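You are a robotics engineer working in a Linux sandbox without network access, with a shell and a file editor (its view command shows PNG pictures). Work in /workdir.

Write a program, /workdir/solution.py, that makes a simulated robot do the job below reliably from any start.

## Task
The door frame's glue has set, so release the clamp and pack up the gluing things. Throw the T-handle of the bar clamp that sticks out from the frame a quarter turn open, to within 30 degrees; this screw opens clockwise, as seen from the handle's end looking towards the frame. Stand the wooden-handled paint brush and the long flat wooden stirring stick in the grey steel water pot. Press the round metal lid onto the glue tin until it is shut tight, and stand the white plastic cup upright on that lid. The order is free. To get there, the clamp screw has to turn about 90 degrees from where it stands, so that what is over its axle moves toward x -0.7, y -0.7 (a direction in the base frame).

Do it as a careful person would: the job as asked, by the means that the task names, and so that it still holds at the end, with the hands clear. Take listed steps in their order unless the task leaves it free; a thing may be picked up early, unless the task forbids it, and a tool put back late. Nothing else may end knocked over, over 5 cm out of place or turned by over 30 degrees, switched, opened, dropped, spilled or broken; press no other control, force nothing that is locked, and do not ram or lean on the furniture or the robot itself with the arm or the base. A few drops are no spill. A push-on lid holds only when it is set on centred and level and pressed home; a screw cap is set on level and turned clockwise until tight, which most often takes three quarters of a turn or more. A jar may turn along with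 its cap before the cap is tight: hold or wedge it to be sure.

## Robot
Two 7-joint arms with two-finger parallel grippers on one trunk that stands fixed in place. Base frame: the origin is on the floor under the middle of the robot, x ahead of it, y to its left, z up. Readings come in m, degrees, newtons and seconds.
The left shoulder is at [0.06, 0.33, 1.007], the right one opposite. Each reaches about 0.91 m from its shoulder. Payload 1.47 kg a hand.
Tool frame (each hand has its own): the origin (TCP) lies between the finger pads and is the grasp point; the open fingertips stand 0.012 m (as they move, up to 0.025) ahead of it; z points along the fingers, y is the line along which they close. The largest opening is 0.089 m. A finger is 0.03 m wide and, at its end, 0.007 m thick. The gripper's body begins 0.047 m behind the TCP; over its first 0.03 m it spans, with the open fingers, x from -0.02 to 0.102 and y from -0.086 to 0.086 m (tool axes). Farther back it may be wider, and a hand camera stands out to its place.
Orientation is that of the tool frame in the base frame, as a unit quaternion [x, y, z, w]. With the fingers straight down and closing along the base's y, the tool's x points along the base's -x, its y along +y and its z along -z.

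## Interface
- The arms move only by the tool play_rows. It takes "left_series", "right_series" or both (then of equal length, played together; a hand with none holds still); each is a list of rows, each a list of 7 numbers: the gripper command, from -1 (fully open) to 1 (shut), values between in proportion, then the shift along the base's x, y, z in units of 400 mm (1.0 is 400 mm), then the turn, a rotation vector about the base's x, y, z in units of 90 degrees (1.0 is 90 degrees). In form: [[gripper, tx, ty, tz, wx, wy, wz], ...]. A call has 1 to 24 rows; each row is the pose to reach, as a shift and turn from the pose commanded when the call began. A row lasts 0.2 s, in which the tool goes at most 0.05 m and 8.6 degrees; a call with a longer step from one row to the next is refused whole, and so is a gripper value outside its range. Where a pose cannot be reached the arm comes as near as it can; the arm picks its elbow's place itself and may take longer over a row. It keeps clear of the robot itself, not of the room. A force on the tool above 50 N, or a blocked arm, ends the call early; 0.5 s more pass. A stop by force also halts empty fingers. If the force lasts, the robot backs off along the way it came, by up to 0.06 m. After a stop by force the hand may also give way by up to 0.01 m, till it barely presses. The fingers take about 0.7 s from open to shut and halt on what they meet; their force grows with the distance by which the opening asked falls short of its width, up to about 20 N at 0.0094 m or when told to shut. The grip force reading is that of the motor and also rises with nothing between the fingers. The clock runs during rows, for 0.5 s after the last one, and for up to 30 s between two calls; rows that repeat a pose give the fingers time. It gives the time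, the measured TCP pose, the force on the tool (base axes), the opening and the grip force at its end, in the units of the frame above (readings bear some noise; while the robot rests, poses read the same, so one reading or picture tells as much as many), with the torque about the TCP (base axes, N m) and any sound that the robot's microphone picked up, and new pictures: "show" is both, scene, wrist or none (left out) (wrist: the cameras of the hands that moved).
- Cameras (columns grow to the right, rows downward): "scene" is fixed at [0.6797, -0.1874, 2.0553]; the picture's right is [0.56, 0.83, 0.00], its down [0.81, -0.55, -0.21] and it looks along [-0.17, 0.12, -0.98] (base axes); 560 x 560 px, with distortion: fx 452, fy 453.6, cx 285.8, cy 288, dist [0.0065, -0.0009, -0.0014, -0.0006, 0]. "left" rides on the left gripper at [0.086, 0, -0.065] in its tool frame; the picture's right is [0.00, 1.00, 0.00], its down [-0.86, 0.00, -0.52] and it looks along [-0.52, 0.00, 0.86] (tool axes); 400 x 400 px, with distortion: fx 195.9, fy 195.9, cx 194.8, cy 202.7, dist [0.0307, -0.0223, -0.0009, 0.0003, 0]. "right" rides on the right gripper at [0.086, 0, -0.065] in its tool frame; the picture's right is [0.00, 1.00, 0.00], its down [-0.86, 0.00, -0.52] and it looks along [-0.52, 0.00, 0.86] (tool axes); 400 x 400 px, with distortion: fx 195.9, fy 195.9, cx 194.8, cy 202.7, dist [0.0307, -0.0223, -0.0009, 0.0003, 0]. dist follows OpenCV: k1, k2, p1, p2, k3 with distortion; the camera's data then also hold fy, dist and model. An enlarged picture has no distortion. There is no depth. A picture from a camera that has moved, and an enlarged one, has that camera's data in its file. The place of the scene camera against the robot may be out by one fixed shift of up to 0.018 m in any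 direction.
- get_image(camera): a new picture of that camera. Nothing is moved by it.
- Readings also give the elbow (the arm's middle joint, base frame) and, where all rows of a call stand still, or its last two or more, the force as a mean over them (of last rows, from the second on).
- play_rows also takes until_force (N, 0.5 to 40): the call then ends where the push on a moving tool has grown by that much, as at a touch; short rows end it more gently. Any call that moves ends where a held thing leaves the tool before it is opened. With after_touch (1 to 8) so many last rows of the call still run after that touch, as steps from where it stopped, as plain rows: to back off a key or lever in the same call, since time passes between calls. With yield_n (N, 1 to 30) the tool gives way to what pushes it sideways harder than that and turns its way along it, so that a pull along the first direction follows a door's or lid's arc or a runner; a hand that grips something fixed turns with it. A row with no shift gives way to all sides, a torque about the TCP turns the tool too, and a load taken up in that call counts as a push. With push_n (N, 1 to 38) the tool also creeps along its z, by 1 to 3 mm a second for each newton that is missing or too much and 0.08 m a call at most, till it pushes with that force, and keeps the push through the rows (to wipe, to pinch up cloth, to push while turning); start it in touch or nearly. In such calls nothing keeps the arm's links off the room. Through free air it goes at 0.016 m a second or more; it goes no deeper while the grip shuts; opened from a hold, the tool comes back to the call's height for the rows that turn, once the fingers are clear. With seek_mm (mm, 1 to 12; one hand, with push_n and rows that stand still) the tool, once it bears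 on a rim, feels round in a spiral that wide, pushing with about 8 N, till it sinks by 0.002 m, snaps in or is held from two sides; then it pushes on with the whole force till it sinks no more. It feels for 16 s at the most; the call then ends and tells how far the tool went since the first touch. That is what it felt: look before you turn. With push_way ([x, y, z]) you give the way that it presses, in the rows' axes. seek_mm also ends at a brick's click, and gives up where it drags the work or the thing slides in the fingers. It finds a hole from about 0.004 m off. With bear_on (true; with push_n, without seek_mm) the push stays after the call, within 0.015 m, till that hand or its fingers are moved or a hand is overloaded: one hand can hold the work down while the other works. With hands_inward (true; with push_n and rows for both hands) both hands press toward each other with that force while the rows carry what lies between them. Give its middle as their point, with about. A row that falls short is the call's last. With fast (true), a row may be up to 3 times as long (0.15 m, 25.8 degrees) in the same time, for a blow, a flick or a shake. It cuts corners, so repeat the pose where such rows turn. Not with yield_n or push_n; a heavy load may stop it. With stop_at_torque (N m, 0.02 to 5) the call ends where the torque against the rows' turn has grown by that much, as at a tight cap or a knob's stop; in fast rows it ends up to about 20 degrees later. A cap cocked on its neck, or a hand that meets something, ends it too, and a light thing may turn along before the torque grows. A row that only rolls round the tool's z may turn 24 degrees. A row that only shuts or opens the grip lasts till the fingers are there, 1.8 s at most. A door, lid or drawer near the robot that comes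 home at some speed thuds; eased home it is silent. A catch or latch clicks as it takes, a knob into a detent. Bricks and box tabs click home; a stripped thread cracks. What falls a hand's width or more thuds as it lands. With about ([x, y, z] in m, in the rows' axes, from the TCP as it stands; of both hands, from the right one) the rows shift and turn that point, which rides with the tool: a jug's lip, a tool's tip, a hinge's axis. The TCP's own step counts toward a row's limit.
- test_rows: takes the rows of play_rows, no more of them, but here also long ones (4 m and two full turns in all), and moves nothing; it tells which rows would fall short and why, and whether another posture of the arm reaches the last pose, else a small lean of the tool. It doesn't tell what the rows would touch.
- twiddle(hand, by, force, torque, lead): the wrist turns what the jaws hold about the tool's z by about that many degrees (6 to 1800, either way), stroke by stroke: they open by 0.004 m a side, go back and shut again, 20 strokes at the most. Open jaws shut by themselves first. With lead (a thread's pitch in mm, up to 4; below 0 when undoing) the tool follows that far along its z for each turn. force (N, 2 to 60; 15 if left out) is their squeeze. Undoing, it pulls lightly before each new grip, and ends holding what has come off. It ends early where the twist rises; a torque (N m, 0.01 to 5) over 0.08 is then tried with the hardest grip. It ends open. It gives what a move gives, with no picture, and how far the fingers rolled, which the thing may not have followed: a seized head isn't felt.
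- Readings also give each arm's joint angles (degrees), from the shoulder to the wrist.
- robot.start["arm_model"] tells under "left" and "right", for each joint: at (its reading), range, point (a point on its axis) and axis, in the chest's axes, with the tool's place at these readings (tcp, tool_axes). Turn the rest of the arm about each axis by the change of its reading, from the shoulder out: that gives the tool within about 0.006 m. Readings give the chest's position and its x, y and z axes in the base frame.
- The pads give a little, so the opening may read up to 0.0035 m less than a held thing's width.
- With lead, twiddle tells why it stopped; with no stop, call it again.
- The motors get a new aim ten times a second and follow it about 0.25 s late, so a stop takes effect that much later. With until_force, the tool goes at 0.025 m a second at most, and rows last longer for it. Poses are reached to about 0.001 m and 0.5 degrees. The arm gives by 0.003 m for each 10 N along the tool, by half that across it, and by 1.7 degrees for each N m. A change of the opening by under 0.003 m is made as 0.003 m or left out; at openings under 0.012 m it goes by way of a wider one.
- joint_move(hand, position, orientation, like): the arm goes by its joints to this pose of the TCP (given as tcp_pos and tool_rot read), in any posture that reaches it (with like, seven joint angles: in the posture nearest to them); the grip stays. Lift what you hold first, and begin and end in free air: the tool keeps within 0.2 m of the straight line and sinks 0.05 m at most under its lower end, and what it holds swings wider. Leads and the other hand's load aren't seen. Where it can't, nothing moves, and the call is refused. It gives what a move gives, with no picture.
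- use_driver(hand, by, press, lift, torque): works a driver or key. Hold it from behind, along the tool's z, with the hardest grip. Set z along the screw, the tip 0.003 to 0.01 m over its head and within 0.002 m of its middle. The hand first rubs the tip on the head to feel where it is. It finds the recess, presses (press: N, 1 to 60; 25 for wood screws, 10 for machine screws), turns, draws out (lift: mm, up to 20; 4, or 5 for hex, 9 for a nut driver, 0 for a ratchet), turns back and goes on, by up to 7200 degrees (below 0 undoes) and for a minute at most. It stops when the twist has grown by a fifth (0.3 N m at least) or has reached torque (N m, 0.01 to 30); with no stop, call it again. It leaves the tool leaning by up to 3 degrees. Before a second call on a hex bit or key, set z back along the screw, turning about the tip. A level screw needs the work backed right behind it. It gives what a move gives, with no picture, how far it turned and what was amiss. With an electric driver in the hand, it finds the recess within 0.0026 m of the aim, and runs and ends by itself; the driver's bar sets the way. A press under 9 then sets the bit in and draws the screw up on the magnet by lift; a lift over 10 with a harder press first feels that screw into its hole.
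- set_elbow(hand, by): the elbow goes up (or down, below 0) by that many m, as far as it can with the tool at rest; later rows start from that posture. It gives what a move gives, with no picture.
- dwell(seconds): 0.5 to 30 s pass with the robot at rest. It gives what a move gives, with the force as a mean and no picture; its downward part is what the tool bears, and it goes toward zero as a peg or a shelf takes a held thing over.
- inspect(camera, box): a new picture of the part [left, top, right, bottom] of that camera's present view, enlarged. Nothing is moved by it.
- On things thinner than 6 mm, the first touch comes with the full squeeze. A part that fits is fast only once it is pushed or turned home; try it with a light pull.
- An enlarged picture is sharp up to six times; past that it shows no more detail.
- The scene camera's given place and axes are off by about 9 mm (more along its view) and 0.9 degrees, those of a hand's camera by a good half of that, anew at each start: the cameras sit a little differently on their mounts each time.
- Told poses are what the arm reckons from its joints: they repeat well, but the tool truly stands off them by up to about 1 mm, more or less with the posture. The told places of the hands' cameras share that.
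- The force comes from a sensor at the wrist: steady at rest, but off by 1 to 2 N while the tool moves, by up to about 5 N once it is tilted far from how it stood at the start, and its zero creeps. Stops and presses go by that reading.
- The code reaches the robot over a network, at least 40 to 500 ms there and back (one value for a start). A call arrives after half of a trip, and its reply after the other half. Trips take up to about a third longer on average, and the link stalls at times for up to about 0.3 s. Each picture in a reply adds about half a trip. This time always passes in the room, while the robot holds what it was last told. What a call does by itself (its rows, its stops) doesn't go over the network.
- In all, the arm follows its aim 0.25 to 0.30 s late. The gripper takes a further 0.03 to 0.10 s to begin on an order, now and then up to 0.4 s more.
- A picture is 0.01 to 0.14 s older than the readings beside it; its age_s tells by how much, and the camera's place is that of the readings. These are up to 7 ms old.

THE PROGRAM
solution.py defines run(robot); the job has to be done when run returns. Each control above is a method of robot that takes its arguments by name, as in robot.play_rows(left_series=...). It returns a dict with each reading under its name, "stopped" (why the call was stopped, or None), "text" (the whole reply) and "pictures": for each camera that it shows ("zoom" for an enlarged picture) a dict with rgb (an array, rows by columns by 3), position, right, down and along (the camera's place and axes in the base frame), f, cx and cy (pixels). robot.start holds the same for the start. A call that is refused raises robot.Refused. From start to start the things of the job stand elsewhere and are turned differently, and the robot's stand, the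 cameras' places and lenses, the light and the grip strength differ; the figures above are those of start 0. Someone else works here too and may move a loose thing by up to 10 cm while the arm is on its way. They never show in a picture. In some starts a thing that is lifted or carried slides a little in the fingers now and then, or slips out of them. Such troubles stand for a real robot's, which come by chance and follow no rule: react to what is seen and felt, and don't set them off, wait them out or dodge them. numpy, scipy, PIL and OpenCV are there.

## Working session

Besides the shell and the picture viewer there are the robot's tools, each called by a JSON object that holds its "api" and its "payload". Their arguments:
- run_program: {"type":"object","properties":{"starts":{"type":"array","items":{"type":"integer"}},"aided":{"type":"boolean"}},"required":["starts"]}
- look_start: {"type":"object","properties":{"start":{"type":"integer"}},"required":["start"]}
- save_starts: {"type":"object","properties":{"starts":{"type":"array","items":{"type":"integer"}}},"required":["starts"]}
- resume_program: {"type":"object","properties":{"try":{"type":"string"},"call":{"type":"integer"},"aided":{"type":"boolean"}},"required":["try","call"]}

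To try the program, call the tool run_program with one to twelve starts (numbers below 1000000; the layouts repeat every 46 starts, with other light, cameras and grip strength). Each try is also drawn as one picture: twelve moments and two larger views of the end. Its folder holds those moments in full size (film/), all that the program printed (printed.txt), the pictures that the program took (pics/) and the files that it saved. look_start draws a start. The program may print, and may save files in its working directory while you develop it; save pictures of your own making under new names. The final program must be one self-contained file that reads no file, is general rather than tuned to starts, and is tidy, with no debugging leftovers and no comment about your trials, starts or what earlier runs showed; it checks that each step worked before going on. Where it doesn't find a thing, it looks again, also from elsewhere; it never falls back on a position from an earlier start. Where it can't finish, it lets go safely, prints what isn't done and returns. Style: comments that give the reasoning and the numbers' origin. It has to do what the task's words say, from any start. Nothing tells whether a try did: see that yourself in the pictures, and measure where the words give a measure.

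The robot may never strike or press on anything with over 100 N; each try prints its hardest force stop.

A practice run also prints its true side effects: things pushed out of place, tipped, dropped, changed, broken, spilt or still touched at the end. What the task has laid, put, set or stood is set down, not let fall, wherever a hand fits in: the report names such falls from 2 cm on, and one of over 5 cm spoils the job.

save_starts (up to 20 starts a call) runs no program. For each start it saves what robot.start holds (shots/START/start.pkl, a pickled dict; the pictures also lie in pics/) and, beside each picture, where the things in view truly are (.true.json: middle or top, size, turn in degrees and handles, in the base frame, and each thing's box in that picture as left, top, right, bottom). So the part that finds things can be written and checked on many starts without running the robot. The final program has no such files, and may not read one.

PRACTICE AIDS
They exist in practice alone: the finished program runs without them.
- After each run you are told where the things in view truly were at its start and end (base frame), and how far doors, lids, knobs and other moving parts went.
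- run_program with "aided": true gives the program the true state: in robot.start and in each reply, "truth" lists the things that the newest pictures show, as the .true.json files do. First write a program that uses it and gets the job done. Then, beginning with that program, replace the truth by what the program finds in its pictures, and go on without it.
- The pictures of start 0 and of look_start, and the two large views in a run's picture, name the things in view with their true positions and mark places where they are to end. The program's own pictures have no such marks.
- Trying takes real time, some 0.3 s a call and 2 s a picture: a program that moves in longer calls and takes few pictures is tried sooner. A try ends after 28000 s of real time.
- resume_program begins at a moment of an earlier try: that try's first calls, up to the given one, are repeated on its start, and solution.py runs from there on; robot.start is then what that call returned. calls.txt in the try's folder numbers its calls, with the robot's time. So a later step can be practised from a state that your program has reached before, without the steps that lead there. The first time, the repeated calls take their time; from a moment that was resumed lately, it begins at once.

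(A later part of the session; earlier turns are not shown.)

```bash
cd /workdir; cat src/a_head.py src/b_plan.py
```

```text
"""Release the bar clamp and pack up the gluing things.

The job is done in this order: clamp, lid, cup, brush, stick.  Brush and stick come last because
they stand tall in the pot and would be in the way of the other work.

Each step looks for its things, plans with a model of the arms and the room, looks again from
close by just before it touches anything, and checks the outcome.  A step that goes wrong is
begun again from a fresh look.  Lengths are in metres, angles in degrees, forces in newtons.
"""
from dataclasses import dataclass, field, replace
from functools import lru_cache
from itertools import product

import cv2
import numpy as np
from scipy.optimize import least_squares
from scipy.spatial.transform import Rotation

# Sizes of the workplace and its things, measured in rectified pictures and by touch.
BENCH = 0.800           # height of the bench top
FRAME = 0.843           # height of the door frame's upper face
STILE_WIDTH = 0.139     # the frame's member that lies along the bench's edge
BENCH_MARGIN = 0.012    # by this much the bench reaches past the stile
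AXLE = 0.824            # height of the clamp screw
BAR_HALF, BAR_RADIUS = 0.077, 0.0065        # the T-handle's cross bar
TIN_TOP, TIN_RADIUS = 0.938, 0.059
LID_THICK, LID_RADIUS = 0.007, 0.055
LID_SHUT = TIN_TOP + 0.004                  # the lid's upper face when it is pressed home
CUP_HEIGHT, CUP_RADIUS = 0.075, 0.038
POT_TOP, POT_FLOOR, POT_RADIUS = 0.895, 0.805, 0.036

# The gripper.  Its fingers swing on links, so the tips advance as they shut.
FULL_OPEN = 0.089
TIP_BY_OPENING = ([0.0, 0.02, 0.03, 0.045, 0.06, 0.07, 0.08, 0.089],
                  [0.0242, 0.0253, 0.025, 0.0238, 0.0211, 0.0189, 0.0158, 0.0124])
FINGER_HALF = 0.015     # half a finger's width
CAMERA_PLACE = np.array([0.086, 0.0, -0.065])       # in the tool frame
CAMERA_LEAN = 31.2      # the hand camera looks this far off the tool's z, toward the fingers

UP = np.array([0.0, 0.0, 1.0])


class Trouble(Exception):
    """Something did not go as planned; the step has to begin again from a new look."""


class NoRoute(Trouble):
    """The arm cannot get there.  Nothing has touched anything."""


# ---------------------------------------------------------------------------------- geometry

def unit(vector):
    return vector / np.linalg.norm(vector, axis=-1, keepdims=True)


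def flat(azimuth):
    """The level unit vector that points at this azimuth."""
    return np.array([np.cos(np.radians(azimuth)), np.sin(np.radians(azimuth)), 0.0])


def bearing(vector):
    return float(np.degrees(np.arctan2(vector[1], vector[0])))


def wrap(angle):
    return (angle + 180.0) % 360.0 - 180.0


def at_height(place, height):
    return np.array([place[0], place[1], height])


def apart(first, second):
    """Distance of two places as seen from above."""
    return float(np.hypot(first[0] - second[0], first[1] - second[1]))


def turn(rotation_vector):
    return Rotation.from_rotvec(rotation_vector, degrees=True).as_matrix()


def pose(place, axes):
    """A 4 x 4 transform; stacks of places and axes give a stack of them."""
    result = np.zeros(np.shape(place)[:-1] + (4, 4))
    result[..., :3, :3], result[..., :3, 3], result[..., 3, 3] = axes, place, 1.0
    return result


def apply(transform, points):
    """Carry points (n x 3) by a transform, or by each of a stack of transforms."""
    return points @ np.swapaxes(transform[..., :3, :3], -1, -2) + transform[..., None, :3, 3]


def shifted(transform, shift):
    return pose(transform[:3, 3] + shift, transform[:3, :3])


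def backed(transform, distance):
    """The tool's pose drawn back along its fingers."""
    return shifted(transform, -distance * transform[:3, 2])


def hand_pose(place, azimuth, tilt, roll=0.0):
    """Fingers tilted from straight down toward the azimuth; with no roll the camera leads."""
    ahead, tilt = flat(azimuth), np.radians(tilt)
    x = ahead * np.cos(tilt) + UP * np.sin(tilt)
    z = ahead * np.sin(tilt) - UP * np.cos(tilt)
    return pose(place, np.column_stack([x, np.cross(z, x), z]) @ turn(roll * UP))


def tip_ahead(opening):
    return float(np.interp(opening, *TIP_BY_OPENING))


def between(start, end, step, angle):
    """Evenly spaced poses from start (left out) to end; both may be stacks of poses."""
    shift = end[..., :3, 3] - start[..., :3, 3]
    swing = Rotation.from_matrix(end[..., :3, :3] @ np.swapaxes(start[..., :3, :3], -1, -2))
    swing = swing.as_rotvec(degrees=True)
    count = max(np.linalg.norm(shift, axis=-1).max() / step,
                np.linalg.norm(swing, axis=-1).max() / angle)
    shares = np.linspace(0.0, 1.0, int(count) + 2)[1:]
    return [pose(start[..., :3, 3] + share * shift, turn(share * swing) @ start[..., :3, :3])
            for share in shares]


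@dataclass
class Thing:
    """Where a thing was last seen: the middle of its upper face, and the way that it points."""
    place: np.ndarray
    azimuth: float = 0.0

    @property
    def along(self):
        return flat(self.azimuth)

    @property
    def across(self):
        """The level direction to its left."""
        return flat(self.azimuth + 90.0)

    @property
    def pose(self):
        return pose(self.place, turn(self.azimuth * UP))


# ------------------------------------------------------------------------- models for planning

@dataclass
class Solid:
    """An upright prism from the floor to its top; in plan, a rectangle grown by a radius."""
    centre: np.ndarray
    top: float
    radius: float = 0.0
    azimuth: float = 0.0
    halves: tuple = (0.0, 0.0)

    def distance(self, points):
        x, y = points[..., 0] - self.centre[0], points[..., 1] - self.centre[1]
        cos, sin, _ = flat(self.azimuth)
        along = np.maximum(np.abs(x * cos + y * sin) - self.halves[0], 0.0)
        across = np.maximum(np.abs(y * cos - x * sin) - self.halves[1], 0.0)
        side = np.maximum(np.hypot(along, across) - self.radius, 0.0)
        return np.hypot(side, np.maximum(points[..., 2] - self.top, 0.0))


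NO_LOAD = np.zeros((0, 4))
LINK_RADII = [0.07, 0.06, 0.06, 0.06, 0.06, 0.05, 0.05]
# Balls (x, y, z, radius in the tool frame) that cover the gripper's body, camera and flange.
HAND_BALLS = np.array([
    [0, 0, -0.067, 0.022], [0, 0.03, -0.067, 0.022], [0, -0.03, -0.067, 0.022],
    [0, 0.02, -0.115, 0.038], [0, -0.02, -0.115, 0.038], [-0.03, 0, -0.1, 0.032],
    [0.085, 0, -0.076, 0.028], [0.055, 0, -0.1, 0.028],
    [0, 0, -0.165, 0.042], [0, 0, -0.21, 0.042], [0, 0, -0.25, 0.048]])


def finger_balls(opening):
    """Balls that cover both fingers, from the tips back to the knuckles."""
    tip, pad = tip_ahead(opening), opening / 2
    one = np.array([[0.009, pad + 0.004, tip - 0.006, 0.007], [-0.009, pad + 0.004, tip - 0.006, 0.007],
                    [0, pad + 0.006, tip - 0.025, 0.015], [0, pad + 0.018, tip - 0.048, 0.017],
                    [0, 0.041 + 0.32 * opening, -0.047, 0.018]])
    return np.vstack([one, one * [1, -1, 1, 1]])


class Chain:
    """One arm's kinematics, from the model that the robot tells.  Works on stacks of postures."""
    LEVER = 0.25        # a turn of the tool weighs as much as its shift at about the hand's length

    def __init__(self, start, side):
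        model = start["arm_model"][side]
        chest = pose(np.array(start["chest position"]), np.array(start["chest axes"]).T)
        self.told_at = np.array(model["at"])
        self.low, self.high = np.array(model["range"]).T
        self.points = apply(chest, np.array(model["point"]))
        self.axes = unit(np.array(model["axis"]) @ chest[:3, :3].T)
        self.tool = chest @ pose(np.array(model["tcp"]), np.array(model["tool_axes"]).T)
        self.shoulder = self.points[0]

    def forward(self, posture):
        """The tool's pose, and each joint's place and axis."""
        change = np.radians(posture - self.told_at)[..., None, None]
        axes, shift = np.eye(3) + 0 * change[..., 0, :, :], 0 * posture[..., :3]
        joint_places, joint_axes = [], []
        for joint, (point, axis) in enumerate(zip(self.points, self.axes)):
            joint_places.append(axes @ point + shift)
            joint_axes.append(axes @ axis)
            cross, angle = np.cross(np.eye(3), axis), change[..., joint, :, :]
            axes = axes @ (np.eye(3) + np.sin(angle) * cross + (1 - np.cos(angle)) * (cross @ cross))
            shift = joint_places[-1] - axes @ point
        return pose(shift, axes) @ self.tool, np.stack(joint_places, -2), np.stack(joint_axes, -2)

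    def solve(self, posture, goal, rounds, pull):
        """Damped least squares toward the goal poses; gives the postures and what they miss by.

        Like the robot's own controller it takes the least joint motion, with a pull that
        untwists the upper arm (third joint) and so keeps the elbow up.
        """
        for count in range(rounds + 1):
            tool, places, axes = self.forward(posture)
            swing = Rotation.from_matrix(goal[:, :3, :3] @ np.swapaxes(tool[:, :3, :3], 1, 2))
            miss = np.hstack([goal[:, :3, 3] - tool[:, :3, 3], self.LEVER * swing.as_rotvec()])
            if count == rounds:
                return posture, np.linalg.norm(miss, axis=1)
            rates = np.concatenate([np.cross(axes, tool[:, None, :3, 3] - places), self.LEVER * axes], 2)
            wish = np.zeros_like(posture)
            wish[:, 2] = -pull * np.radians(posture[:, 2]) * (count < rounds - 2)
            miss -= np.einsum("nj,njk->nk", wish, rates)
            normal = np.swapaxes(rates, 1, 2) @ rates + 1e-4 * np.eye(6)
            step = np.degrees(wish + (rates @ np.linalg.solve(normal, miss[..., None]))[..., 0])
            posture = posture + step / np.maximum(np.abs(step).max(1, keepdims=True) / 25.0, 1.0)

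    def postures_for(self, goals):
        """Elbow-up postures that reach the poses, with the index of the pose that each is for."""
        wrists = np.array([[0, 70], [0, -50], [90, 70], [-90, 70], [175, 70]])      # joints 5 and 6
        index = np.repeat(np.arange(len(goals)), len(wrists))
        goals = goals[index]
        outward = goals[:, :3, 3] - self.LEVER * goals[:, :3, 2] - self.shoulder
        seeds = np.tile([0.0, 10.0, 0.0, 70.0, 0.0, 0.0, 0.0], (len(goals), 1))
        seeds[:, 0] = np.degrees(np.arctan2(outward[:, 1], outward[:, 0])) * self.axes[0, 2]
        seeds[:, 4:6] = np.tile(wrists, (len(goals) // len(wrists), 1))
        postures, miss = self.solve(seeds, goals, 24, 0.3)
        postures = wrap(postures)
        good = np.flatnonzero((miss < 0.001) & (self.leeway(postures) > 5.0))
        # Several seeds end in the same posture: keep one of each.
        kinds = np.column_stack([index[good], np.round(postures[good] / 20.0)])
        good = good[np.unique(kinds, axis=0, return_index=True)[1]]
        return postures[good], index[good]

    def leeway(self, posture):
        """Degrees to the nearest joint limit.  The elbow is straight at 23; 33 counts as a limit."""
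        margin = np.minimum(posture - self.low, self.high - posture).min(-1)
        return np.minimum(margin, posture[..., 3] - 33.0)

    def balls(self, posture, opening, load=NO_LOAD):
        """Centres and radii of balls that cover elbow, forearm, wrist, hand, fingers and load."""
        tool, places, axes = self.forward(posture)
        elbow, wrist, roll = places[..., 3:4, :], places[..., 5:6, :], axes[..., 4:5, :]
        forearm = unit(roll * np.sum(roll * (elbow - wrist), -1, keepdims=True))
        balls = np.vstack([HAND_BALLS, finger_balls(opening), load])
        centres = [elbow, wrist + forearm * np.array([[0.08], [0.16], [0.24], [0.31]]),
                   wrist + axes[..., 5:6, :] * np.array([[0.04], [-0.04]]), apply(tool, balls[:, :3])]
        return np.concatenate(centres, -2), np.concatenate([LINK_RADII, balls[:, 3]])

    def clearance(self, posture, solids, opening, load=NO_LOAD, touched=()):
        """The narrowest gap between the moving arm and the room, or its own trunk and upper arm.

        Fingers and load may meet the solids that are named as touched.
        """
        centres, radii = self.balls(posture, opening, load)
        elbow, hand, fingers = centres[..., :1, :], len(LINK_RADII), len(LINK_RADII) + len(HAND_BALLS)
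        gap = np.full(posture.shape[:-1], 1.0)
        for name, solid in solids.items():
            end = fingers if name in touched else None
            gap = np.minimum(gap, (solid.distance(centres[..., :end, :]) - radii[:end]).min(-1))
        trunk = Solid(self.shoulder, self.shoulder[2], 0.01)
        gap = np.minimum(gap, (trunk.distance(centres[..., 1:, :]) - radii[1:]).min(-1) - 0.075)
        for share in (0.35, 0.7, 1.0):
            middle = self.shoulder + share * (elbow - self.shoulder)
            own = np.linalg.norm(centres[..., hand:, :] - middle, axis=-1) - radii[hand:]
            gap = np.minimum(gap, own.min(-1) - 0.08)
        return gap


@dataclass
class Way:
    """One way to do a piece of work: tool poses that are joined by straight moves."""
    poses: list
    cost: float = 0.0
    load: np.ndarray = field(default_factory=lambda: NO_LOAD)     # balls in the tool frame
    note: object = None             # whatever the step needs to know about this way
    arm: object = None              # filled in by the planner, like the posture at the first pose
    posture: np.ndarray = None


def rate_ways(arm, ways, solids, opening, touched=(), posture=None):
    """The ways that this arm can go, cheapest first; each pays for tight gaps and joint limits.

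    All ways have the same number of poses and the same load.  With a posture given they all begin
    from it, else from any posture that reaches their first pose.
    """
    chain, paths = arm.chain, np.array([way.poses for way in ways])
    if posture is None:
        starts, index = chain.postures_for(paths[:, 0])
    else:
        starts, index = np.tile(posture, (len(ways), 1)), np.arange(len(ways))
    now, gap, leeway = starts, np.ones(len(starts)), np.full(len(starts), 90.0)
    haste = np.zeros(len(starts))
    path = [paths[:, 0]]
    for leg in range(1, paths.shape[1]):
        path += between(paths[:, leg - 1], paths[:, leg], 0.03, 12.0)
    for goals in path:
        if not len(index):
            return []
        new, miss = chain.solve(now, goals[index], 3, 0.02)
        haste = np.maximum(haste, np.abs(new - now).max(1))
        leeway = np.minimum(leeway, chain.leeway(new))
        gap = np.minimum(gap, chain.clearance(new, solids, opening, ways[0].load, touched))
        # A joint that has to swing over 30 degrees in one short step is at a singular posture.
        good = (miss < 0.002) & (leeway > 5.0) & (gap > 0.003) & (haste < 30.0)
        starts, index, now = starts[good], index[good], new[good]
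        gap, leeway, haste = gap[good], leeway[good], haste[good]
    costs = (4.0 * np.maximum(1 - gap / 0.04, 0) ** 2 + 3.0 * np.maximum(1 - leeway / 35.0, 0) ** 2
             + np.maximum(haste / 15.0 - 1, 0) + np.abs(starts - arm.posture).sum(1) / 600.0)
    rated = [replace(ways[i], cost=ways[i].cost + cost, arm=arm, posture=start)
             for i, cost, start in zip(index, costs, starts)]
    return sorted(rated, key=lambda way: way.cost)


def joint_route(arm, goal, solids):
    """Postures that lead to the goal on straight joint moves, well clear of the room.

    The direct move is tried first, then detours with the shoulder, elbow and wrist bent otherwise.
    """
    chain, start, chance = arm.chain, arm.posture, np.random.default_rng(0)
    ends = chain.clearance(np.array([start, goal]), solids, arm.opening, arm.load)
    shares = np.linspace(0.0, 1.0, 13)[1:, None]
    for spread, count in ((0.0, 1), (0.5, 60), (1.0, 120), (1.6, 200)):
        bend = spread * (chance.normal(size=(count, 2, 7)) * [15, 15, 0, 20, 15, 25, 15] + [0, -20, 0, 0, 0, 0, 0])
        along = np.sort(chance.uniform(-0.3, 1.3, size=(count, 2, 1)).clip(0, 1), axis=1)
        vias = (start + along * (goal - start) + bend).clip(chain.low + 8, chain.high - 25)
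        routes = np.concatenate([np.tile(start, (count, 1, 1)), vias, np.tile(goal, (count, 1, 1))], 1)
        if not spread:
            routes = np.array([[start, (2 * start + goal) / 3, (start + 2 * goal) / 3, goal]])
        samples = (routes[:, :-1, None] + shares * np.diff(routes, axis=1)[:, :, None]).reshape(count, -1, 7)
        # 4 cm are asked for; near its ends a route need only be as clear as the ends themselves.
        off = [np.abs(samples - end).max(-1) for end in (start, goal)]
        asked = np.minimum(0.04, np.minimum(*(gap - 0.003 + 0.001 * far for gap, far in zip(ends, off))))
        clear = (chain.clearance(samples, solids, arm.opening, arm.load) >= asked).all(1)
        if clear.any():
            lengths = np.linalg.norm(np.diff(routes[clear], axis=1), axis=2).sum(1)
            return list(routes[clear][lengths.argmin(), 1:]) if spread else [goal]
    return None
```

```bash
cd /workdir; cat src/c_arm.py src/d1_see.py
```

```text
# ------------------------------------------------------------------------------ moving an arm

class Arm:
    """One arm: its newest readings, and moves that raise Trouble unless they go as told."""

    def __init__(self, robot, side):
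        self.robot, self.side, self.chain = robot, side, Chain(robot.start, side)
        self.read(robot.start)
        self.aim, self.opening = self.pose, FULL_OPEN      # what was last commanded
        self.load = NO_LOAD
        self.taken = None       # while it carries something: the way to put that back
        self.parked = False

    def read(self, reply):
        def reading(name):
            return np.array(reply[f"{self.side}_{name}"])
        self.pose = pose(reading("tcp_pos"), Rotation.from_quat(reading("tool_rot")).as_matrix())
        self.posture, self.force = reading("joint angles"), reading("ft_force")
        self.width, self.text = float(reading("gripper_width")), reply["text"]

    @property
    def place(self):
        return self.pose[:3, 3]

    def holds(self):
        """Whether something keeps the fingers from shutting as far as they were told."""
        return self.width > self.opening + 0.0025

    def rows(self, poses):
        """Poses as the robot's rows: shifts in units of 0.4 m and turns in units of 90 degrees."""
        poses = np.array(poses)
        shifts = (poses[:, :3, 3] - self.aim[:3, 3]) / 0.4
        turns = Rotation.from_matrix(poses[:, :3, :3] @ self.aim[:3, :3].T).as_rotvec(degrees=True) / 90
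        grip = np.full(len(poses), 1.0 - 2.0 * self.opening / FULL_OPEN)
        return {f"{self.side}_series": np.column_stack([grip, shifts, turns]).tolist()}

    def play(self, poses, retries=3, **options):
        """Play the poses, 24 to a call.  Tells whether a touch that was asked for ended them."""
        self.parked = False
        for first in range(0, len(poses), 24):
            chunk = poses[first:first + 24]
            try:
                reply = self.robot.play_rows(**self.rows(chunk), **options)
            except self.robot.Refused as refusal:
                raise Trouble(f"{self.side} arm: {refusal}") from None
            self.read(reply)
            stopped = reply["stopped"] or ("a pose was out of reach" if "out of reach" in self.text else "")
            self.aim = self.pose if stopped else chunk[-1]      # the robot goes on from where it got
            if "as much as was asked" in stopped:
                return True
            if "left the tool" in stopped and not self.taken and retries:
                # Fingertips that rest on a thing can pass for a grip; nothing has been lost.
                nearest = first + np.argmin([np.abs(each - self.pose).sum() for each in chunk])
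                return self.play(self.path([poses[nearest]], 0.02) + poses[nearest + 1:], retries - 1, **options)
            if stopped:
                raise Trouble(f"{self.side} arm: {stopped}")
        return False

    def path(self, goals, step):
        poses = [self.aim]
        for goal in goals:
            poses += between(poses[-1], goal, step, 7.5)
        return poses[1:]

    def can_go(self, goals):
        """The robot's own word on whether it reaches these poses, one after the other."""
        self.aim = self.pose
        try:
            return not goals or "fall short" not in self.robot.test_rows(**self.rows(goals))["text"]
        except self.robot.Refused:
            return False

    def move(self, *goals, step=0.04):
        """Straight moves through free air.  There the reading is the truer place to start from."""
        self.aim = self.pose
        self.play(self.path(goals, step) + [goals[-1]])

    def push(self, *goals, step=0.005):
        """Slow moves in contact, where the arm gives and its aim lies beyond the reading."""
        self.play(self.path(goals, step) + [goals[-1]] * 2)

    def feel(self, goal, force, step=0.004):
        """Creep toward the goal; tells whether the tool met something on the way."""
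        self.aim = self.pose
        return self.play(self.path([goal], step), until_force=force)

    def grip(self, opening):
        """Set the fingers; the second row gives them time to settle."""
        self.opening = opening
        self.play([self.aim] * 2)

    def swing(self, posture, goal):
        """A joint move to the posture.  It is cut into pieces, so that it follows the planned line."""
        pieces = int(np.abs(posture - self.posture)[:6].max() / 65.0) + 1
        for like in np.linspace(self.posture, posture, pieces + 1)[1:]:
            line = list(self.chain.forward(np.linspace(self.posture, like, 13)[1:])[0])
            if goal is not None and np.allclose(like, posture):
                line[-1] = goal
            try:
                reply = self.robot.joint_move(
                    hand=self.side, position=line[-1][:3, 3].tolist(), like=like.tolist(),
                    orientation=Rotation.from_matrix(line[-1][:3, :3]).as_quat().tolist())
            except self.robot.Refused as refusal:
                # The joint move has limits of its own; the tool can still be led along the same line.
                if not self.can_go(line):
                    raise NoRoute(f"{self.side} arm: {refusal}") from None
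                self.move(*line)
                continue
            self.read(reply)
            self.aim, self.parked = self.pose, False
            if reply["stopped"]:
                raise Trouble(f"{self.side} arm: {reply['stopped']}")

    def travel(self, posture, solids, goal=None):
        """Go to the posture (and exactly to the tool pose, if one is given) around the solids."""
        route = joint_route(self, posture, solids)
        if route is None:
            raise NoRoute(f"no clear route for the {self.side} arm")
        for via in route[:-1]:
            self.swing(via, None)
        self.swing(posture, goal)


# ------------------------------------------------------------------- finding shapes in pictures

# Pictures are read as three logarithmic tones: lightness, red over green, and green over blue.
# Steps in these do not change with a camera's brightness or colour cast.  Each kind of edge is
# the weights that make a clear step from outside to inside count 1; EITHER ignores the sign.
LIGHTER, DARKER, WOOD, ORANGE, EITHER = range(5)
KINDS = np.array([[5, 0, 0], [-5, 0, 0], [2, 5, 4], [0, 10, 1], [4, 10, 8]], np.float32)


def strength(kind, step):
    return np.sqrt(step ** 2 @ KINDS[kind] ** 2) if kind == EITHER else step @ KINDS[kind]


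def edge(kind, corners, spacing, radius=0.0, half_height=0.0):
    """Pieces of an edge through the corners (x, y, z), which has the inside on its left.

    A rounded edge is given by its axis and radius, an upright side by its middle and half height.
    Each row holds a piece's place, direction, kind, radius and half height.
    """
    corners = np.array(corners, float)
    run = np.concatenate([[0.0], np.cumsum(np.linalg.norm(np.diff(corners, axis=0), axis=1))])
    cuts = np.linspace(0.0, run[-1], max(round(run[-1] / spacing), 1) + 1)
    ends = np.column_stack([np.interp(cuts, run, column) for column in corners.T])
    return np.hstack([(ends[1:] + ends[:-1]) / 2, unit(np.diff(ends, axis=0)),
                      np.tile([kind, radius, half_height], (len(ends) - 1, 1))])


def ring(kind, radius, count=48):
    return edge(kind, [radius * flat(azimuth) for azimuth in range(0, 361, 2)], 2 * np.pi * radius / count)


def mirrored(*edges):
    """The edges together with their mirror images in the thing's long axis."""
    half = np.vstack(edges)
    return np.vstack([half, half * [1, -1, 1, -1, 1, -1, 1, 1, 1]])


@dataclass
class Shape:
    """A thing's outline in its own frame, as pieces of edges."""
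    pieces: np.ndarray
    cell: float             # of the grid on which it is searched for
    symmetry: float         # it looks the same after a turn by this angle; 0 for a round thing
    sure: float             # a fit in which this share of the outline is seen is the thing
    shade: tuple = ()       # two radii, and the limits of how much lighter it is at the first

    @property
    def kinds(self):
        return self.pieces[:, 6].astype(int)

    @property
    def extent(self):
        return np.hypot(self.pieces[:, 0], self.pieces[:, 1]).max() + self.pieces[:, 7].max()

    def seen_from(self, eye):
        """The points of the outline as it appears from there, and their outward normals."""
        points, tangents, (radius, half_height) = self.pieces[:, :3], self.pieces[:, 3:6], self.pieces[:, 7:].T
        normals = unit(np.cross(tangents, eye - points))
        return points + radius[:, None] * normals + np.outer(half_height * np.sign(normals[:, 2]), UP), normals


SHAPES = {
    # The frame's origin is the stile's outer corner; the rail joins 0.12 to 0.26 along it.
    "frame": Shape(np.vstack([edge(ORANGE, [(*corner, -0.0215) for corner in corners], 0.02, 0.0, 0.0215) for corners in (
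        [(0.5, 0), (0, 0)], [(0, 0), (0, -0.06)], [(0.12, -0.16), (0.12, -0.45)],
        [(0.26, -0.45), (0.26, -0.15)], [(0.28, -STILE_WIDTH), (0.5, -STILE_WIDTH)])]), 0.008, 360, 0.4),
    # The handle's origin is its hub: cross bar, its end, hub, the hub's two faces, screw.
    "handle": Shape(mirrored(
        edge(EITHER, [(0, 0.016, 0), (0, 0.073, 0)], 0.005, BAR_RADIUS),
        edge(EITHER, [(0, 0.073, 0), (0, 0.016, 0)], 0.005, BAR_RADIUS),
        edge(EITHER, [(0.004, BAR_HALF, 0), (-0.004, BAR_HALF, 0)], 0.002, 0.0, 0.004),
        edge(EITHER, [(0.018, 0, 0), (0.009, 0, 0)], 0.004, 0.011),
        edge(EITHER, [(-0.009, 0, 0), (-0.018, 0, 0)], 0.004, 0.011),
        edge(EITHER, [(-0.018, 0.007, 0), (-0.018, 0, 0)], 0.003, 0.0, 0.009),
        edge(EITHER, [(0.068, 0, 0), (0.024, 0, 0)], 0.008, 0.0055)), 0.0025, 360, 0.6),
    # Round things differ in the size of their rims, and in how light they are inside.
    "lid": Shape(np.vstack([ring(EITHER, LID_RADIUS), ring(DARKER, 0.045)]), 0.002, 0, 0.55, (0.03, 0.05, -0.4, 0.5)),
    "tin": Shape(np.vstack([ring(DARKER, 0.048), ring(LIGHTER, 0.0595, 24)]), 0.002, 0, 0.55, (0.035, 0.05, -9, -0.3)),
    "cup": Shape(np.vstack([ring(DARKER, 0.0373), ring(LIGHTER, 0.039)]), 0.002, 0, 0.52, (0.036, 0.065, -0.05, 9)),
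    "pot": Shape(ring(DARKER, 0.0347), 0.0015, 0, 0.7, (0.028, 0.055, -9, 0.1)),
    # The brush: handle, the ferrule's two ends and its side, bristles.
    "brush": Shape(mirrored(
        edge(WOOD, [(x, y, -0.0085) for x, y in (
            (0.015, 0.0185), (0.003, 0.0168), (-0.012, 0.0113), (-0.022, 0.0066), (-0.032, 0.0045), (-0.042, 0.005),
            (-0.057, 0.0073), (-0.08, 0.0098), (-0.094, 0.009), (-0.105, 0.0055), (-0.109, 0.0))], 0.006, 0.006),
        edge(ORANGE, [(0.015, 0, -0.001), (0.015, 0.02, -0.001)], 0.006),
        edge(DARKER, [(0.052, 0.022, -0.001), (0.052, 0, -0.001)], 0.006),
        edge(EITHER, [(0.052, 0.0195, -0.0085), (0.016, 0.0195, -0.0085)], 0.009, 0.006),
        edge(DARKER, [(0.106, 0.0215, -0.0085), (0.056, 0.021, -0.0085)], 0.01, 0.005)), 0.003, 360, 0.55),
    # The stick tapers to a point.
    "stick": Shape(mirrored(
        edge(WOOD, [(0.149, 0.001, -0.004), (0.144, 0.005, -0.004), (0.112, 0.0092, -0.004)], 0.005, 0.0, 0.004),
        edge(WOOD, [(0.112, 0.0092, -0.004), (-0.147, 0.0104, -0.004)], 0.009, 0.0, 0.004),
        edge(WOOD, [(-0.15, 0.006, -0.004), (-0.15, 0, -0.004)], 0.002, 0.0, 0.004)), 0.003, 180, 0.7)}


def twist(amounts):
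    """The pose that is a shift (m) and a turn (radians) away."""
    return pose(amounts[:3], Rotation.from_rotvec(amounts[3:]).as_matrix())


def onto(eye, point, height):
    """Where the line of sight through the point is at this height."""
    return eye + (point - eye) * (height - eye[..., 2:]) / (point - eye)[..., 2:]


def level_grid(centre, offsets):
    """Points on a level square around the centre: x grows with the columns, y with the rows."""
    return centre + np.stack(np.meshgrid(offsets, offsets, 0.0), -1)[:, :, 0]


class Picture:
    """A picture with its camera, set right by what is known of the mount's error."""

    def __init__(self, camera, data, mount, balls=NO_LOAD):
        self.camera, self.told = camera, pose(data["position"], np.column_stack([data["right"], data["down"], data["along"]]))
        self.pose, self.balls = self.told @ twist(mount), balls
        self.eye = self.pose[:3, 3]
        self.focus, self.middle = np.array([data["f"], data.get("fy", data["f"])]), np.array([data["cx"], data["cy"]])
        self.distortion, self.size = data.get("dist", np.zeros(5)), len(data["rgb"])
        # The 10 keep the grain of dark parts from passing for colour.
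        red, green, blue = np.log(data["rgb"].astype(np.float32) + 10).transpose(2, 0, 1)
        self.tones = np.dstack([(red + green + blue) / 3, red - green, green - blue])
        # What the robot's own parts (balls in the base frame) hide is unknown.
        pixels = np.stack(np.meshgrid(*[np.arange(self.size)] * 2), -1)
        rays = unit(np.dstack([(pixels - self.middle) / self.focus, np.ones(pixels.shape[:2])]))
        for centre, radius in zip((balls[:, :3] - self.eye) @ self.pose[:3, :3], balls[:, 3]):
            if np.linalg.norm(centre) > 1.5 * radius:
                self.tones[rays @ centre > np.sqrt(centre @ centre - radius ** 2)] = np.nan

    def project(self, points):
        local = (points - self.eye) @ self.pose[:3, :3]
        x, y = np.moveaxis(local[..., :2] / np.maximum(local[..., 2:], 1e-3), -1, 0).clip(-1.6, 1.6)
        (k1, k2, p1, p2, k3), square = self.distortion, x * x + y * y
        grow = 1 + square * (k1 + square * (k2 + square * k3))
        bent = np.stack([x * grow + 2 * p1 * x * y + p2 * (square + 2 * x * x),
                         y * grow + 2 * p2 * x * y + p1 * (square + 2 * y * y)], -1)
        return bent * self.focus + self.middle

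    def pixel_at(self, point):
        """The size of a pixel there."""
        return max((point - self.eye) @ self.pose[:3, 2], 0.05) / self.focus[0]

    def tones_at(self, points):
        """The tones at a two-dimensional array of points; NaN where they are out of view."""
        return cv2.remap(self.tones, self.project(points).astype(np.float32), None, cv2.INTER_LINEAR,
                         borderValue=(np.nan,) * 3)

    def plan(self, centre, cells, cell):
        """The level plane around the centre as a map, so many cells each way."""
        tones = self.tones_at(level_grid(centre, (np.arange(-2 * cells, 2 * cells + 2) - 0.5) * cell / 2))
        return cv2.resize(tones, None, fx=0.5, fy=0.5, interpolation=cv2.INTER_AREA)

    def search(self, shape, centre, reach, azimuths, count, allowed=None):
        """The likeliest places for the shape to lie, within reach of the centre and at its height.

        allowed(places) tells where it can be at all.  Of equal places the more central one wins.
        """
        cells, margin = int(reach / shape.cell), int(shape.extent / shape.cell) + 2
        plan = self.plan(centre, cells + margin, shape.cell)
        slope_y, slope_x = (2 * slope for slope in np.gradient(plan, axis=(0, 1)))

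        @lru_cache(None)
        def edges(kind, azimuth):
            """How much each cell looks like an edge that faces that way; one out of view is a third."""
            cos, sin, _ = flat(azimuth).astype(np.float32)
            clear = (strength(kind, -slope_x * cos - slope_y * sin)
                     - 0.7 * np.abs(strength(kind, slope_x * sin - slope_y * cos))).clip(0, 1)
            clear = np.nan_to_num(clear, nan=0.3).astype(np.float32)
            return (clear + cv2.dilate(clear, np.ones((3, 3)))) / 2

        size = 2 * cells + 1
        scores = np.zeros((len(azimuths), size, size), np.float32)
        for score, azimuth in zip(scores, azimuths):
            axes = turn(azimuth * UP)
            points, normals = (each @ axes.T for each in shape.seen_from((self.eye - centre) @ axes))
            points = onto(self.eye - centre, points, 0.0)
            for kind, (x, y, _), normal in zip(shape.kinds, np.round(points / shape.cell).astype(int) + margin, normals):
                x, y = np.clip([x, y], 0, 2 * margin)
                score += edges(kind, 15 * round(bearing(normal) / 15))[y:y + size, x:x + size]
        places, found = level_grid(centre, np.arange(-cells, cells + 1) * shape.cell), []
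        best = scores.max(0) * (1 - 0.1 * np.linalg.norm(places - centre, axis=-1))
        if allowed:
            best *= allowed(places)
        while len(found) < count and best.max() > 0:
            y, x = np.unravel_index(best.argmax(), best.shape)
            found.append(Thing(places[y, x], azimuths[scores[:, y, x].argmax()]))
            cv2.circle(best, (int(x), int(y)), int(0.3 * margin) + 1, 0, -1)
        return found

    def fit(self, shape, guess, freedom, reach):
        """Move the shape from the guess onto the picture's edges, which are sought within reach.

        Each row of freedom is a likely error of the guess, as a twist in the shape's frame.
        Returns the pose, and the share of the outline that is seen there.
        """
        amounts, pixel = np.zeros(len(freedom)), max(self.pixel_at(guess[:3, 3]), 0.0005)
        fine = max(pixel, 0.0008)       # the outlines are no truer than this
        for reach in (max(reach, 3 * fine), 3 * fine):
            placed = guess @ twist(amounts @ freedom)
            points, normals = shape.seen_from(apply(np.linalg.inv(placed), self.eye[None])[0])
            offsets = np.arange(-int(4 * reach / pixel) - 4, int(4 * reach / pixel) + 5) * pixel / 4
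            lines = points[:, None] + offsets[:, None] * normals[:, None]
            tones = np.mean([self.tones_at(apply(placed, lines + aside * fine * shape.pieces[:, None, 3:6]))
                             for aside in (-2, -1, 0, 1, 2)], 0)
            steps = np.array([strength(kind, line[:-8] - line[8:]) for kind, line in zip(shape.kinds, tones)])
            known = np.isfinite(steps)
            steps, offsets = np.nan_to_num(steps), offsets[4:-4]
            # The logarithm would shift an edge toward its dark side, so it is undone to place it.
            plain = steps * np.nan_to_num(np.exp((tones[:, :-8, 0] + tones[:, 8:, 0]) / 2))
            peaks = steps.clip(0, 1) * (plain >= cv2.dilate(plain, np.ones((1, 9))))
            peaks[:, [0, -1]] = 0
            # Each piece is drawn to the peaks in a window that narrows as the pieces come to agree.
            rates, before = np.hstack([normals, np.cross(points, normals)]) @ freedom.T, amounts
            for window in np.geomspace(reach / 2, 0.7 * fine, 12):
                misses = offsets - (rates @ (amounts - before))[:, None]
                pulls = peaks ** 2 * np.exp(-0.5 * (misses / window) ** 2)
                trust = 1 / (pulls.sum(1) + 0.2) / window ** 2
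                amounts = amounts + np.linalg.solve(
                    rates.T * (trust * pulls.sum(1)) @ rates + np.eye(len(amounts)),
                    rates.T @ (trust * (pulls * misses).sum(1)) - amounts)
        seen = (peaks * np.exp(-0.5 * (misses / fine) ** 4)).max(1)
        in_view = (known | (np.abs(misses) > fine)).all(1)
        return guess @ twist(amounts @ freedom), seen[in_view].sum() / max(in_view.sum(), 0.6 * len(seen))

    def fit_lying(self, shape, thing, lie=np.eye(4)):
        """Fit a thing that lies at a known height; the camera may be a little nearer or farther.

        A thing that does not rest on its usual face has the pose lie in its usual frame.
        """
        sight = (thing.place - self.eye) @ thing.pose[:3, :3]
        freedom = np.diag([0.01, 0.01, 0.0, 0.0, 0.0, 0.05 * bool(shape.symmetry)])
        freedom[2, :3] = 0.003 * unit(sight) + 0.015 * sight
        freedom = (freedom.reshape(-1, 3) @ lie[:3, :3]).reshape(-1, 6)
        placed, score = self.fit(shape, thing.pose @ lie, freedom, 2.5 * shape.cell)
        placed = placed @ np.linalg.inv(lie)
        if shape.shade:
            circle = np.array([flat(azimuth) for azimuth in range(0, 360, 10)])
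            inner, outer = self.tones_at(apply(placed, np.multiply.outer(shape.shade[:2], circle)))[..., 0]
            lighter = (inner - outer)[np.isfinite(inner - outer)]
            score *= len(lighter) > 0 and shape.shade[2] < np.median(lighter) < shape.shade[3]
        azimuth = thing.azimuth + wrap(bearing(placed[:3, 0]) - thing.azimuth)
        return Thing(onto(self.eye, placed[:3, 3], thing.place[2]), azimuth), score

    def fit_stick(self, shape, thing):
        """The stick's long sides fit anywhere along it, and it may have rolled onto an edge."""
        def rolled(angle):      # about its middle, which is then 10 mm over the bench and not 4
            return pose(0.002 * UP, turn([angle, 0, 0])) @ pose(0.004 * UP, np.eye(3)) if angle else np.eye(4)
        (thing, _), lie = max(((self.fit_lying(shape, thing, lie), lie) for lie in map(rolled, (0, 60, -60, 90, -90, 120, -120))),
                              key=lambda each: each[0][1])
        return max((self.fit_lying(shape, Thing(thing.place + shift * thing.along, thing.azimuth + flip), lie)
                    for shift, flip in product(np.linspace(-0.03, 0.03, 7), (0, 180))), key=lambda fit: fit[1])
```

```bash
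cd /workdir; cat src/d2_eyes.py
```

```text
# ---------------------------------------------------------------------- looking for the things

THICKNESS = {"tin": TIN_TOP - BENCH, "lid": LID_THICK, "cup": CUP_HEIGHT, "pot": POT_TOP - BENCH,
             "brush": 0.017, "stick": 0.008}
# How far a camera may sit off its told mount: shifts (m) and turns (radians) in its own axes.
MOUNT_SPREADS = {"scene": np.array([0.015, 0.015, 0.02, 0.012, 0.012, 0.012]),
                 "left": np.array([0.004, 0.004, 0.005, 0.007, 0.007, 0.007]),
                 "right": np.array([0.004, 0.004, 0.005, 0.007, 0.007, 0.007])}


def bench_solids(frame):
    """The bench and the door frame on it, from the stile's outer corner and the way that it runs."""
    def block(along, outward, top):
        centre = frame.place + np.mean(along) * frame.along + np.mean(outward) * frame.across
        return Solid(centre, top, 0.0, frame.azimuth, (np.ptp(along) / 2, np.ptp(outward) / 2))
    return {"bench": block((-1.0, 2.0), (-1.5, BENCH_MARGIN), BENCH),
            "stile": block((0.0, 2.0), (-STILE_WIDTH, 0.0), FRAME),
            "rail": block((0.12, 0.27), (-1.0, -STILE_WIDTH), FRAME),
            "clamp": block((0.18, 0.23), (0.0, 0.35), 0.86),
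            "wall": block((-2.0, 2.0), (1.5, 2.0), 2.5), "shelf": block((-2.0, -1.2), (-2.0, 2.0), 2.5)}


class Eyes:
    """Where the things were last seen, and what has been learnt about the cameras.

    Looks are taken with an arm's hand camera, or with the scene camera where no arm is given.
    """

    def __init__(self, robot, arms):
        self.robot, self.arms, self.things = robot, arms, {}
        self.mounts = {camera: np.zeros(6) for camera in MOUNT_SPREADS}
        self.sightings = []

    def picture(self, arm=None):
        camera = arm.side if arm else "scene"
        if arm:
            balls = np.vstack([finger_balls(arm.width), HAND_BALLS[:6]])
            balls = np.column_stack([apply(arm.pose, balls[:, :3]), balls[:, 3]])
        else:
            balls = np.vstack([np.column_stack(each.chain.balls(each.posture, each.width)) for each in self.arms])
        return Picture(camera, self.robot.get_image(camera=camera)["pictures"][camera], self.mounts[camera], balls)

    def enlarge(self, picture, place, extent):
        """A new picture of the part around the place, if that is much smaller than the whole."""
        corners = picture.project(place + 1.2 * extent * np.array([flat(azimuth) for azimuth in range(0, 360, 45)]))
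        half = max(np.ptp(corners, axis=0).max() / 2, picture.size / 12)      # sharp up to six times
        if half > picture.size / 2.6:
            return picture
        middle = corners.mean(0).clip(half, picture.size - half)
        reply = self.robot.inspect(camera=picture.camera, box=[int(each) for each in (*middle - half, *middle + half)])
        return Picture(picture.camera, reply["pictures"]["zoom"], self.mounts[picture.camera], picture.balls)

    def confirm(self, name, picture, guesses):
        """Fit the guesses and note the best that is surely the thing; a coarse picture is enlarged."""
        shape, fit = SHAPES[name], Picture.fit_stick if name == "stick" else Picture.fit_lying
        best, best_score = None, shape.sure
        for thing, score in sorted((picture.fit_lying(shape, each) for each in guesses), key=lambda each: -each[1])[:3]:
            if score > 0.5 * shape.sure and best_score < shape.sure + 0.12:
                coarse = score < shape.sure or picture.pixel_at(thing.place) > 0.0013
                thing, score = fit(self.enlarge(picture, thing.place, shape.extent) if coarse else picture, shape, thing)
                if score >= best_score:
                    best, best_score = thing, score
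        if best:
            self.things[name] = best
            self.sightings.append((name, picture.camera, picture.told, (best.place - picture.eye) @ picture.pose[:3, :3],
                                   best.place[2]))
        self.dbg = best_score
        return best is not None

    def region(self, name):
        """The middle and the reach of where a thing can be; all are near the frame's corner."""
        if name == "frame":
            return np.array([0.45, 0.0, FRAME]), 0.65
        frame = self.things["frame"]
        if name == "handle":
            return at_height(frame.place + 0.2 * frame.along + 0.42 * frame.across, AXLE), 0.1
        return at_height(frame.place - 0.17 * frame.along - 0.3 * frame.across, BENCH), 0.45

    def support(self, places, name):
        """The height of what a thing with its middle at these places would rest on."""
        solids = [solid for part, solid in bench_solids(self.things["frame"]).items() if part in ("bench", "stile", "rail")]
        if name in ("lid", "cup") and "tin" in self.things:
            solids.append(Solid(self.things["tin"].place, TIN_TOP if name == "lid" else LID_SHUT, TIN_RADIUS))
        return np.max([solid.top * (solid.distance(places * [1, 1, 0]) == 0) for solid in solids], 0)

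    def find(self, name, picture):
        """Search all of the picture where the thing can be, on whatever it may rest."""
        shape, (centre, reach) = SHAPES[name], self.region(name)
        if name == "frame":
            return self.confirm(name, picture, picture.search(shape, centre, reach, np.arange(0, 360, 2), 2))
        if name == "handle":
            azimuths = self.things["frame"].azimuth - 90 + np.array([-2, 0, 2])
            return self.confirm(name, picture, picture.search(shape, centre, reach, azimuths, 3))
        grid, guesses = level_grid(centre, np.arange(-reach, reach, 0.02)), []
        supports = self.support(grid, name)
        for height in np.unique(supports[supports > 0]):
            low, high = grid[supports == height].min(0), grid[supports == height].max(0)
            guesses += picture.search(shape, at_height((low + high) / 2, height + THICKNESS[name]),
                                      (high - low).max() / 2 + 0.02, np.arange(0, shape.symmetry or 1, 3),
                                      4 if height == BENCH else 2, lambda places: self.support(places, name) == height)
        return self.confirm(name, picture, guesses)

    def follow(self, name, picture, reach=0.13):
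        """Search near where the thing was, at the same height; someone may have moved it by 0.1."""
        last, shape = self.things[name], SHAPES[name]
        azimuths = last.azimuth + (np.arange(-45, 46, 3) if shape.symmetry else np.zeros(1))
        return self.confirm(name, picture, [last] + picture.search(shape, last.place, reach, azimuths, 3))

    def look(self, arm, name):
        """The thing as the hand's camera sees it now, or else the scene camera."""
        last = self.things[name]
        if not (self.follow(name, self.picture(arm)) or self.follow(name, self.picture())):
            raise Trouble(f"the {name} is not where it was")
        seen = self.things[name]
        shift, swing = seen.place - last.place, wrap(2 * (seen.azimuth - last.azimuth)) / 2
        if name == "stick" and abs(shift @ last.along) < 0.04 and abs(shift @ last.across) < 0.005 and abs(swing) < 3:
            # It is still on its line.  From close by its ends are often hidden, so they count as unmoved.
            self.things[name] = Thing(last.place + (shift @ last.across) * last.across, last.azimuth + swing)
        return self.things[name]

    def moved(self, name):
        """Whether the scene camera sees that a thing has been moved.  If not, the closer look stands."""
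        last, shape, scene = self.things[name], SHAPES[name], self.picture()
        there = self.enlarge(scene, last.place, shape.extent).fit_lying(shape, last)[1] >= shape.sure
        if not there and self.follow(name, scene) and apart(self.things[name].place, last.place) > 0.015:
            return True
        self.things[name] = last
        return False

    def calibrate(self):
        """Work out how the cameras really sit, from things that were seen from several sides.

        The mounts are set so that all lines of sight to one thing meet at its known height.
        """
        sightings = [each for each in self.sightings if not SHAPES[each[0]].symmetry]
        names, spreads = sorted({each[0] for each in sightings}), np.concatenate(list(MOUNT_SPREADS.values()))

        def mounts(values):
            return dict(zip(MOUNT_SPREADS, (values[:len(spreads)] * spreads).reshape(-1, 6)))

        def misses(values):
            result, twists = [values[:len(spreads)]], mounts(values)
            places = dict(zip(names, values[len(spreads):].reshape(-1, 2)))
            for name, camera, told, sight, height in sightings:
                eye, point = apply(told @ twist(twists[camera]), np.array([np.zeros(3), sight]))
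                result.append((onto(eye, point, height) - self.things[name].place)[:2] / 0.0005 - places[name])
            return np.concatenate(result)
        values = np.zeros(len(spreads) + 2 * len(names))
        for loss in ("soft_l1", "cauchy"):      # the last ignores a thing that was moved meanwhile
            values = least_squares(misses, values, loss=loss, f_scale=2.0).x
        self.mounts = mounts(values)

    def bar_angle(self, arm):
        """How far the T-handle has turned from level, as both the hand's and the scene camera see it."""
        handle, shape, angles = self.things["handle"], SHAPES["handle"], np.arange(-40, 140, 6)
        freedom = np.diag([0.003, 0.003, 0.001, 0.03, 0.0, 0.0])
        fits = [[picture.fit(shape, handle.pose @ pose(np.zeros(3), turn([angle, 0, 0])), freedom, 0.01) for angle in angles]
                for picture in (self.picture(arm), self.enlarge(self.picture(), handle.place, 0.11))]
        best = np.sum([[score for _, score in each] for each in fits], 0).argmax()
        placed, score = max((each[best] for each in fits), key=lambda fit: fit[1])
        self.dbg = [round(each[best][1], 2) for each in fits]
        if score < shape.sure:
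            raise Trouble("the clamp's handle cannot be made out")
        self.things["handle"] = replace(handle, place=at_height(placed[:3, 3], AXLE))
        return float(angles[best])

    def in_hand(self, arm, name, held, end):
        """A held rod's pose in the hand, where it may have slid or pivoted about the finger pads.

        The camera sees its face, so its distance and its pitch show in how wide it looks.  With
        end -1 the rod is held the other way round.
        """
        picture, face = self.picture(arm), pose(THICKNESS[name] / 2 * UP, np.eye(3))
        shape = replace(SHAPES[name], pieces=SHAPES[name].pieces * [end, end, 1, end, end, 1, 1, 1, 1])
        shape.pieces[:, 6] = EITHER     # the room behind it is now lighter, now darker
        pads = (np.linalg.inv(held @ face) @ [0, 0, 0.012, 1])[:3] * [1, 0, 0]
        turns = np.array([[0, 0.05, 0], [0, 0, 0.02]])
        freedom = np.vstack([np.diag([0.004, 0.001, 0.002, 0.0, 0.0, 0.0])[:3], np.hstack([np.cross(pads, turns), turns])])
        fits = [picture.fit(shape, arm.pose @ held @ face @ twist(pitch * freedom[3]), freedom, 0.004)
                for pitch in (0, -1.5, 1.5, -3, 3)]
        placed, score = max(fits, key=lambda fit: fit[1])
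        seen = np.linalg.inv(arm.pose) @ placed @ np.linalg.inv(face)
        # The fit's own error puts the rod's foot up to 7 mm off, so less than that is no slip.
        foot = np.array([[shape.extent, 0.0, 0.0]])
        return seen if score > 0.5 and np.linalg.norm(apply(seen, foot) - apply(held, foot)) > 0.007 else held

    def stands(self, name, before, after):
        """Whether a rod stands in the pot, from scene pictures taken before and after it was put there.

        Each way to lean on the rim is tried: where the rod's upper part would show, the picture
        has to have changed, and to be the colour of wood when set against the bench.
        """
        pot, length = self.things["pot"], 2 * SHAPES[name].extent
        styles = np.array(list(product(range(0, 360, 4), range(3, 31, 3))))
        outward = np.array([flat(azimuth) for azimuth in styles[:, 0]])[:, None]
        lean = np.radians(styles[:, 1])[:, None, None]
        runs = (length - THICKNESS["pot"] - np.linspace(0.02, 0.08, 9))[:, None]
        points = pot.place + 0.026 * outward + runs * (np.sin(lean) * outward + np.cos(lean) * UP)
        bench = np.nanmedian(after.plan(self.region("pot")[0], 20, 0.01), (0, 1))
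        tones = after.tones_at(points)
        signs = np.minimum(strength(WOOD, tones - bench), strength(EITHER, tones - before.tones_at(points)))
        scores = np.nan_to_num(signs).clip(0, 1).mean(1)
        self.dbg = scores.max()
        return scores.max() > 0.6

    def clutter(self, picture, known):
        """Solids for whatever else lies on the bench and is not hidden by the known solids.

        Wooden tools and rags are lighter than the bench and at least as warm, a tape measure is
        blue, and a pencil red.
        """
        cell, cells = 0.004, 140
        centre = self.region("pot")[0] + 0.02 * UP
        places, tones = level_grid(centre, np.arange(-cells, cells + 1) * cell), picture.plan(centre, cells, cell)
        free = (self.support(places, "pot") == BENCH) & np.isfinite(tones[..., 0])
        for height, solid in product(np.arange(BENCH, 1.11, 0.03), known):
            if height < solid.top + 0.02:
                free &= solid.distance(onto(picture.eye, places, height) * [1, 1, 0]) > 0.015
        light, red, yellow = np.moveaxis(tones - np.median(tones[free], 0), -1, 0)
        solids = []
        for odd, thinnest, shortest, radius, height in (((light > 0.35) & (red + yellow > 0.0), 5, 0, 0.007, 0.065),
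                                                        (red + yellow < -0.6, 2, 0, 0.03, 0.065),
                                                        (red - yellow > 0.17, 1, 10, 0.007, 0.01)):
            odd = cv2.morphologyEx((odd & free).astype(np.uint8), cv2.MORPH_OPEN, np.ones((thinnest, thinnest)))
            for outline in cv2.findContours(odd, cv2.RETR_EXTERNAL, cv2.CHAIN_APPROX_SIMPLE)[0]:
                (x, y), sides, azimuth = cv2.minAreaRect(outline)
                if max(sides) >= shortest:
                    solids.append(Solid(places[round(y), round(x)], BENCH + height, radius, azimuth, cell * np.array(sides) / 2))
        return solids
```

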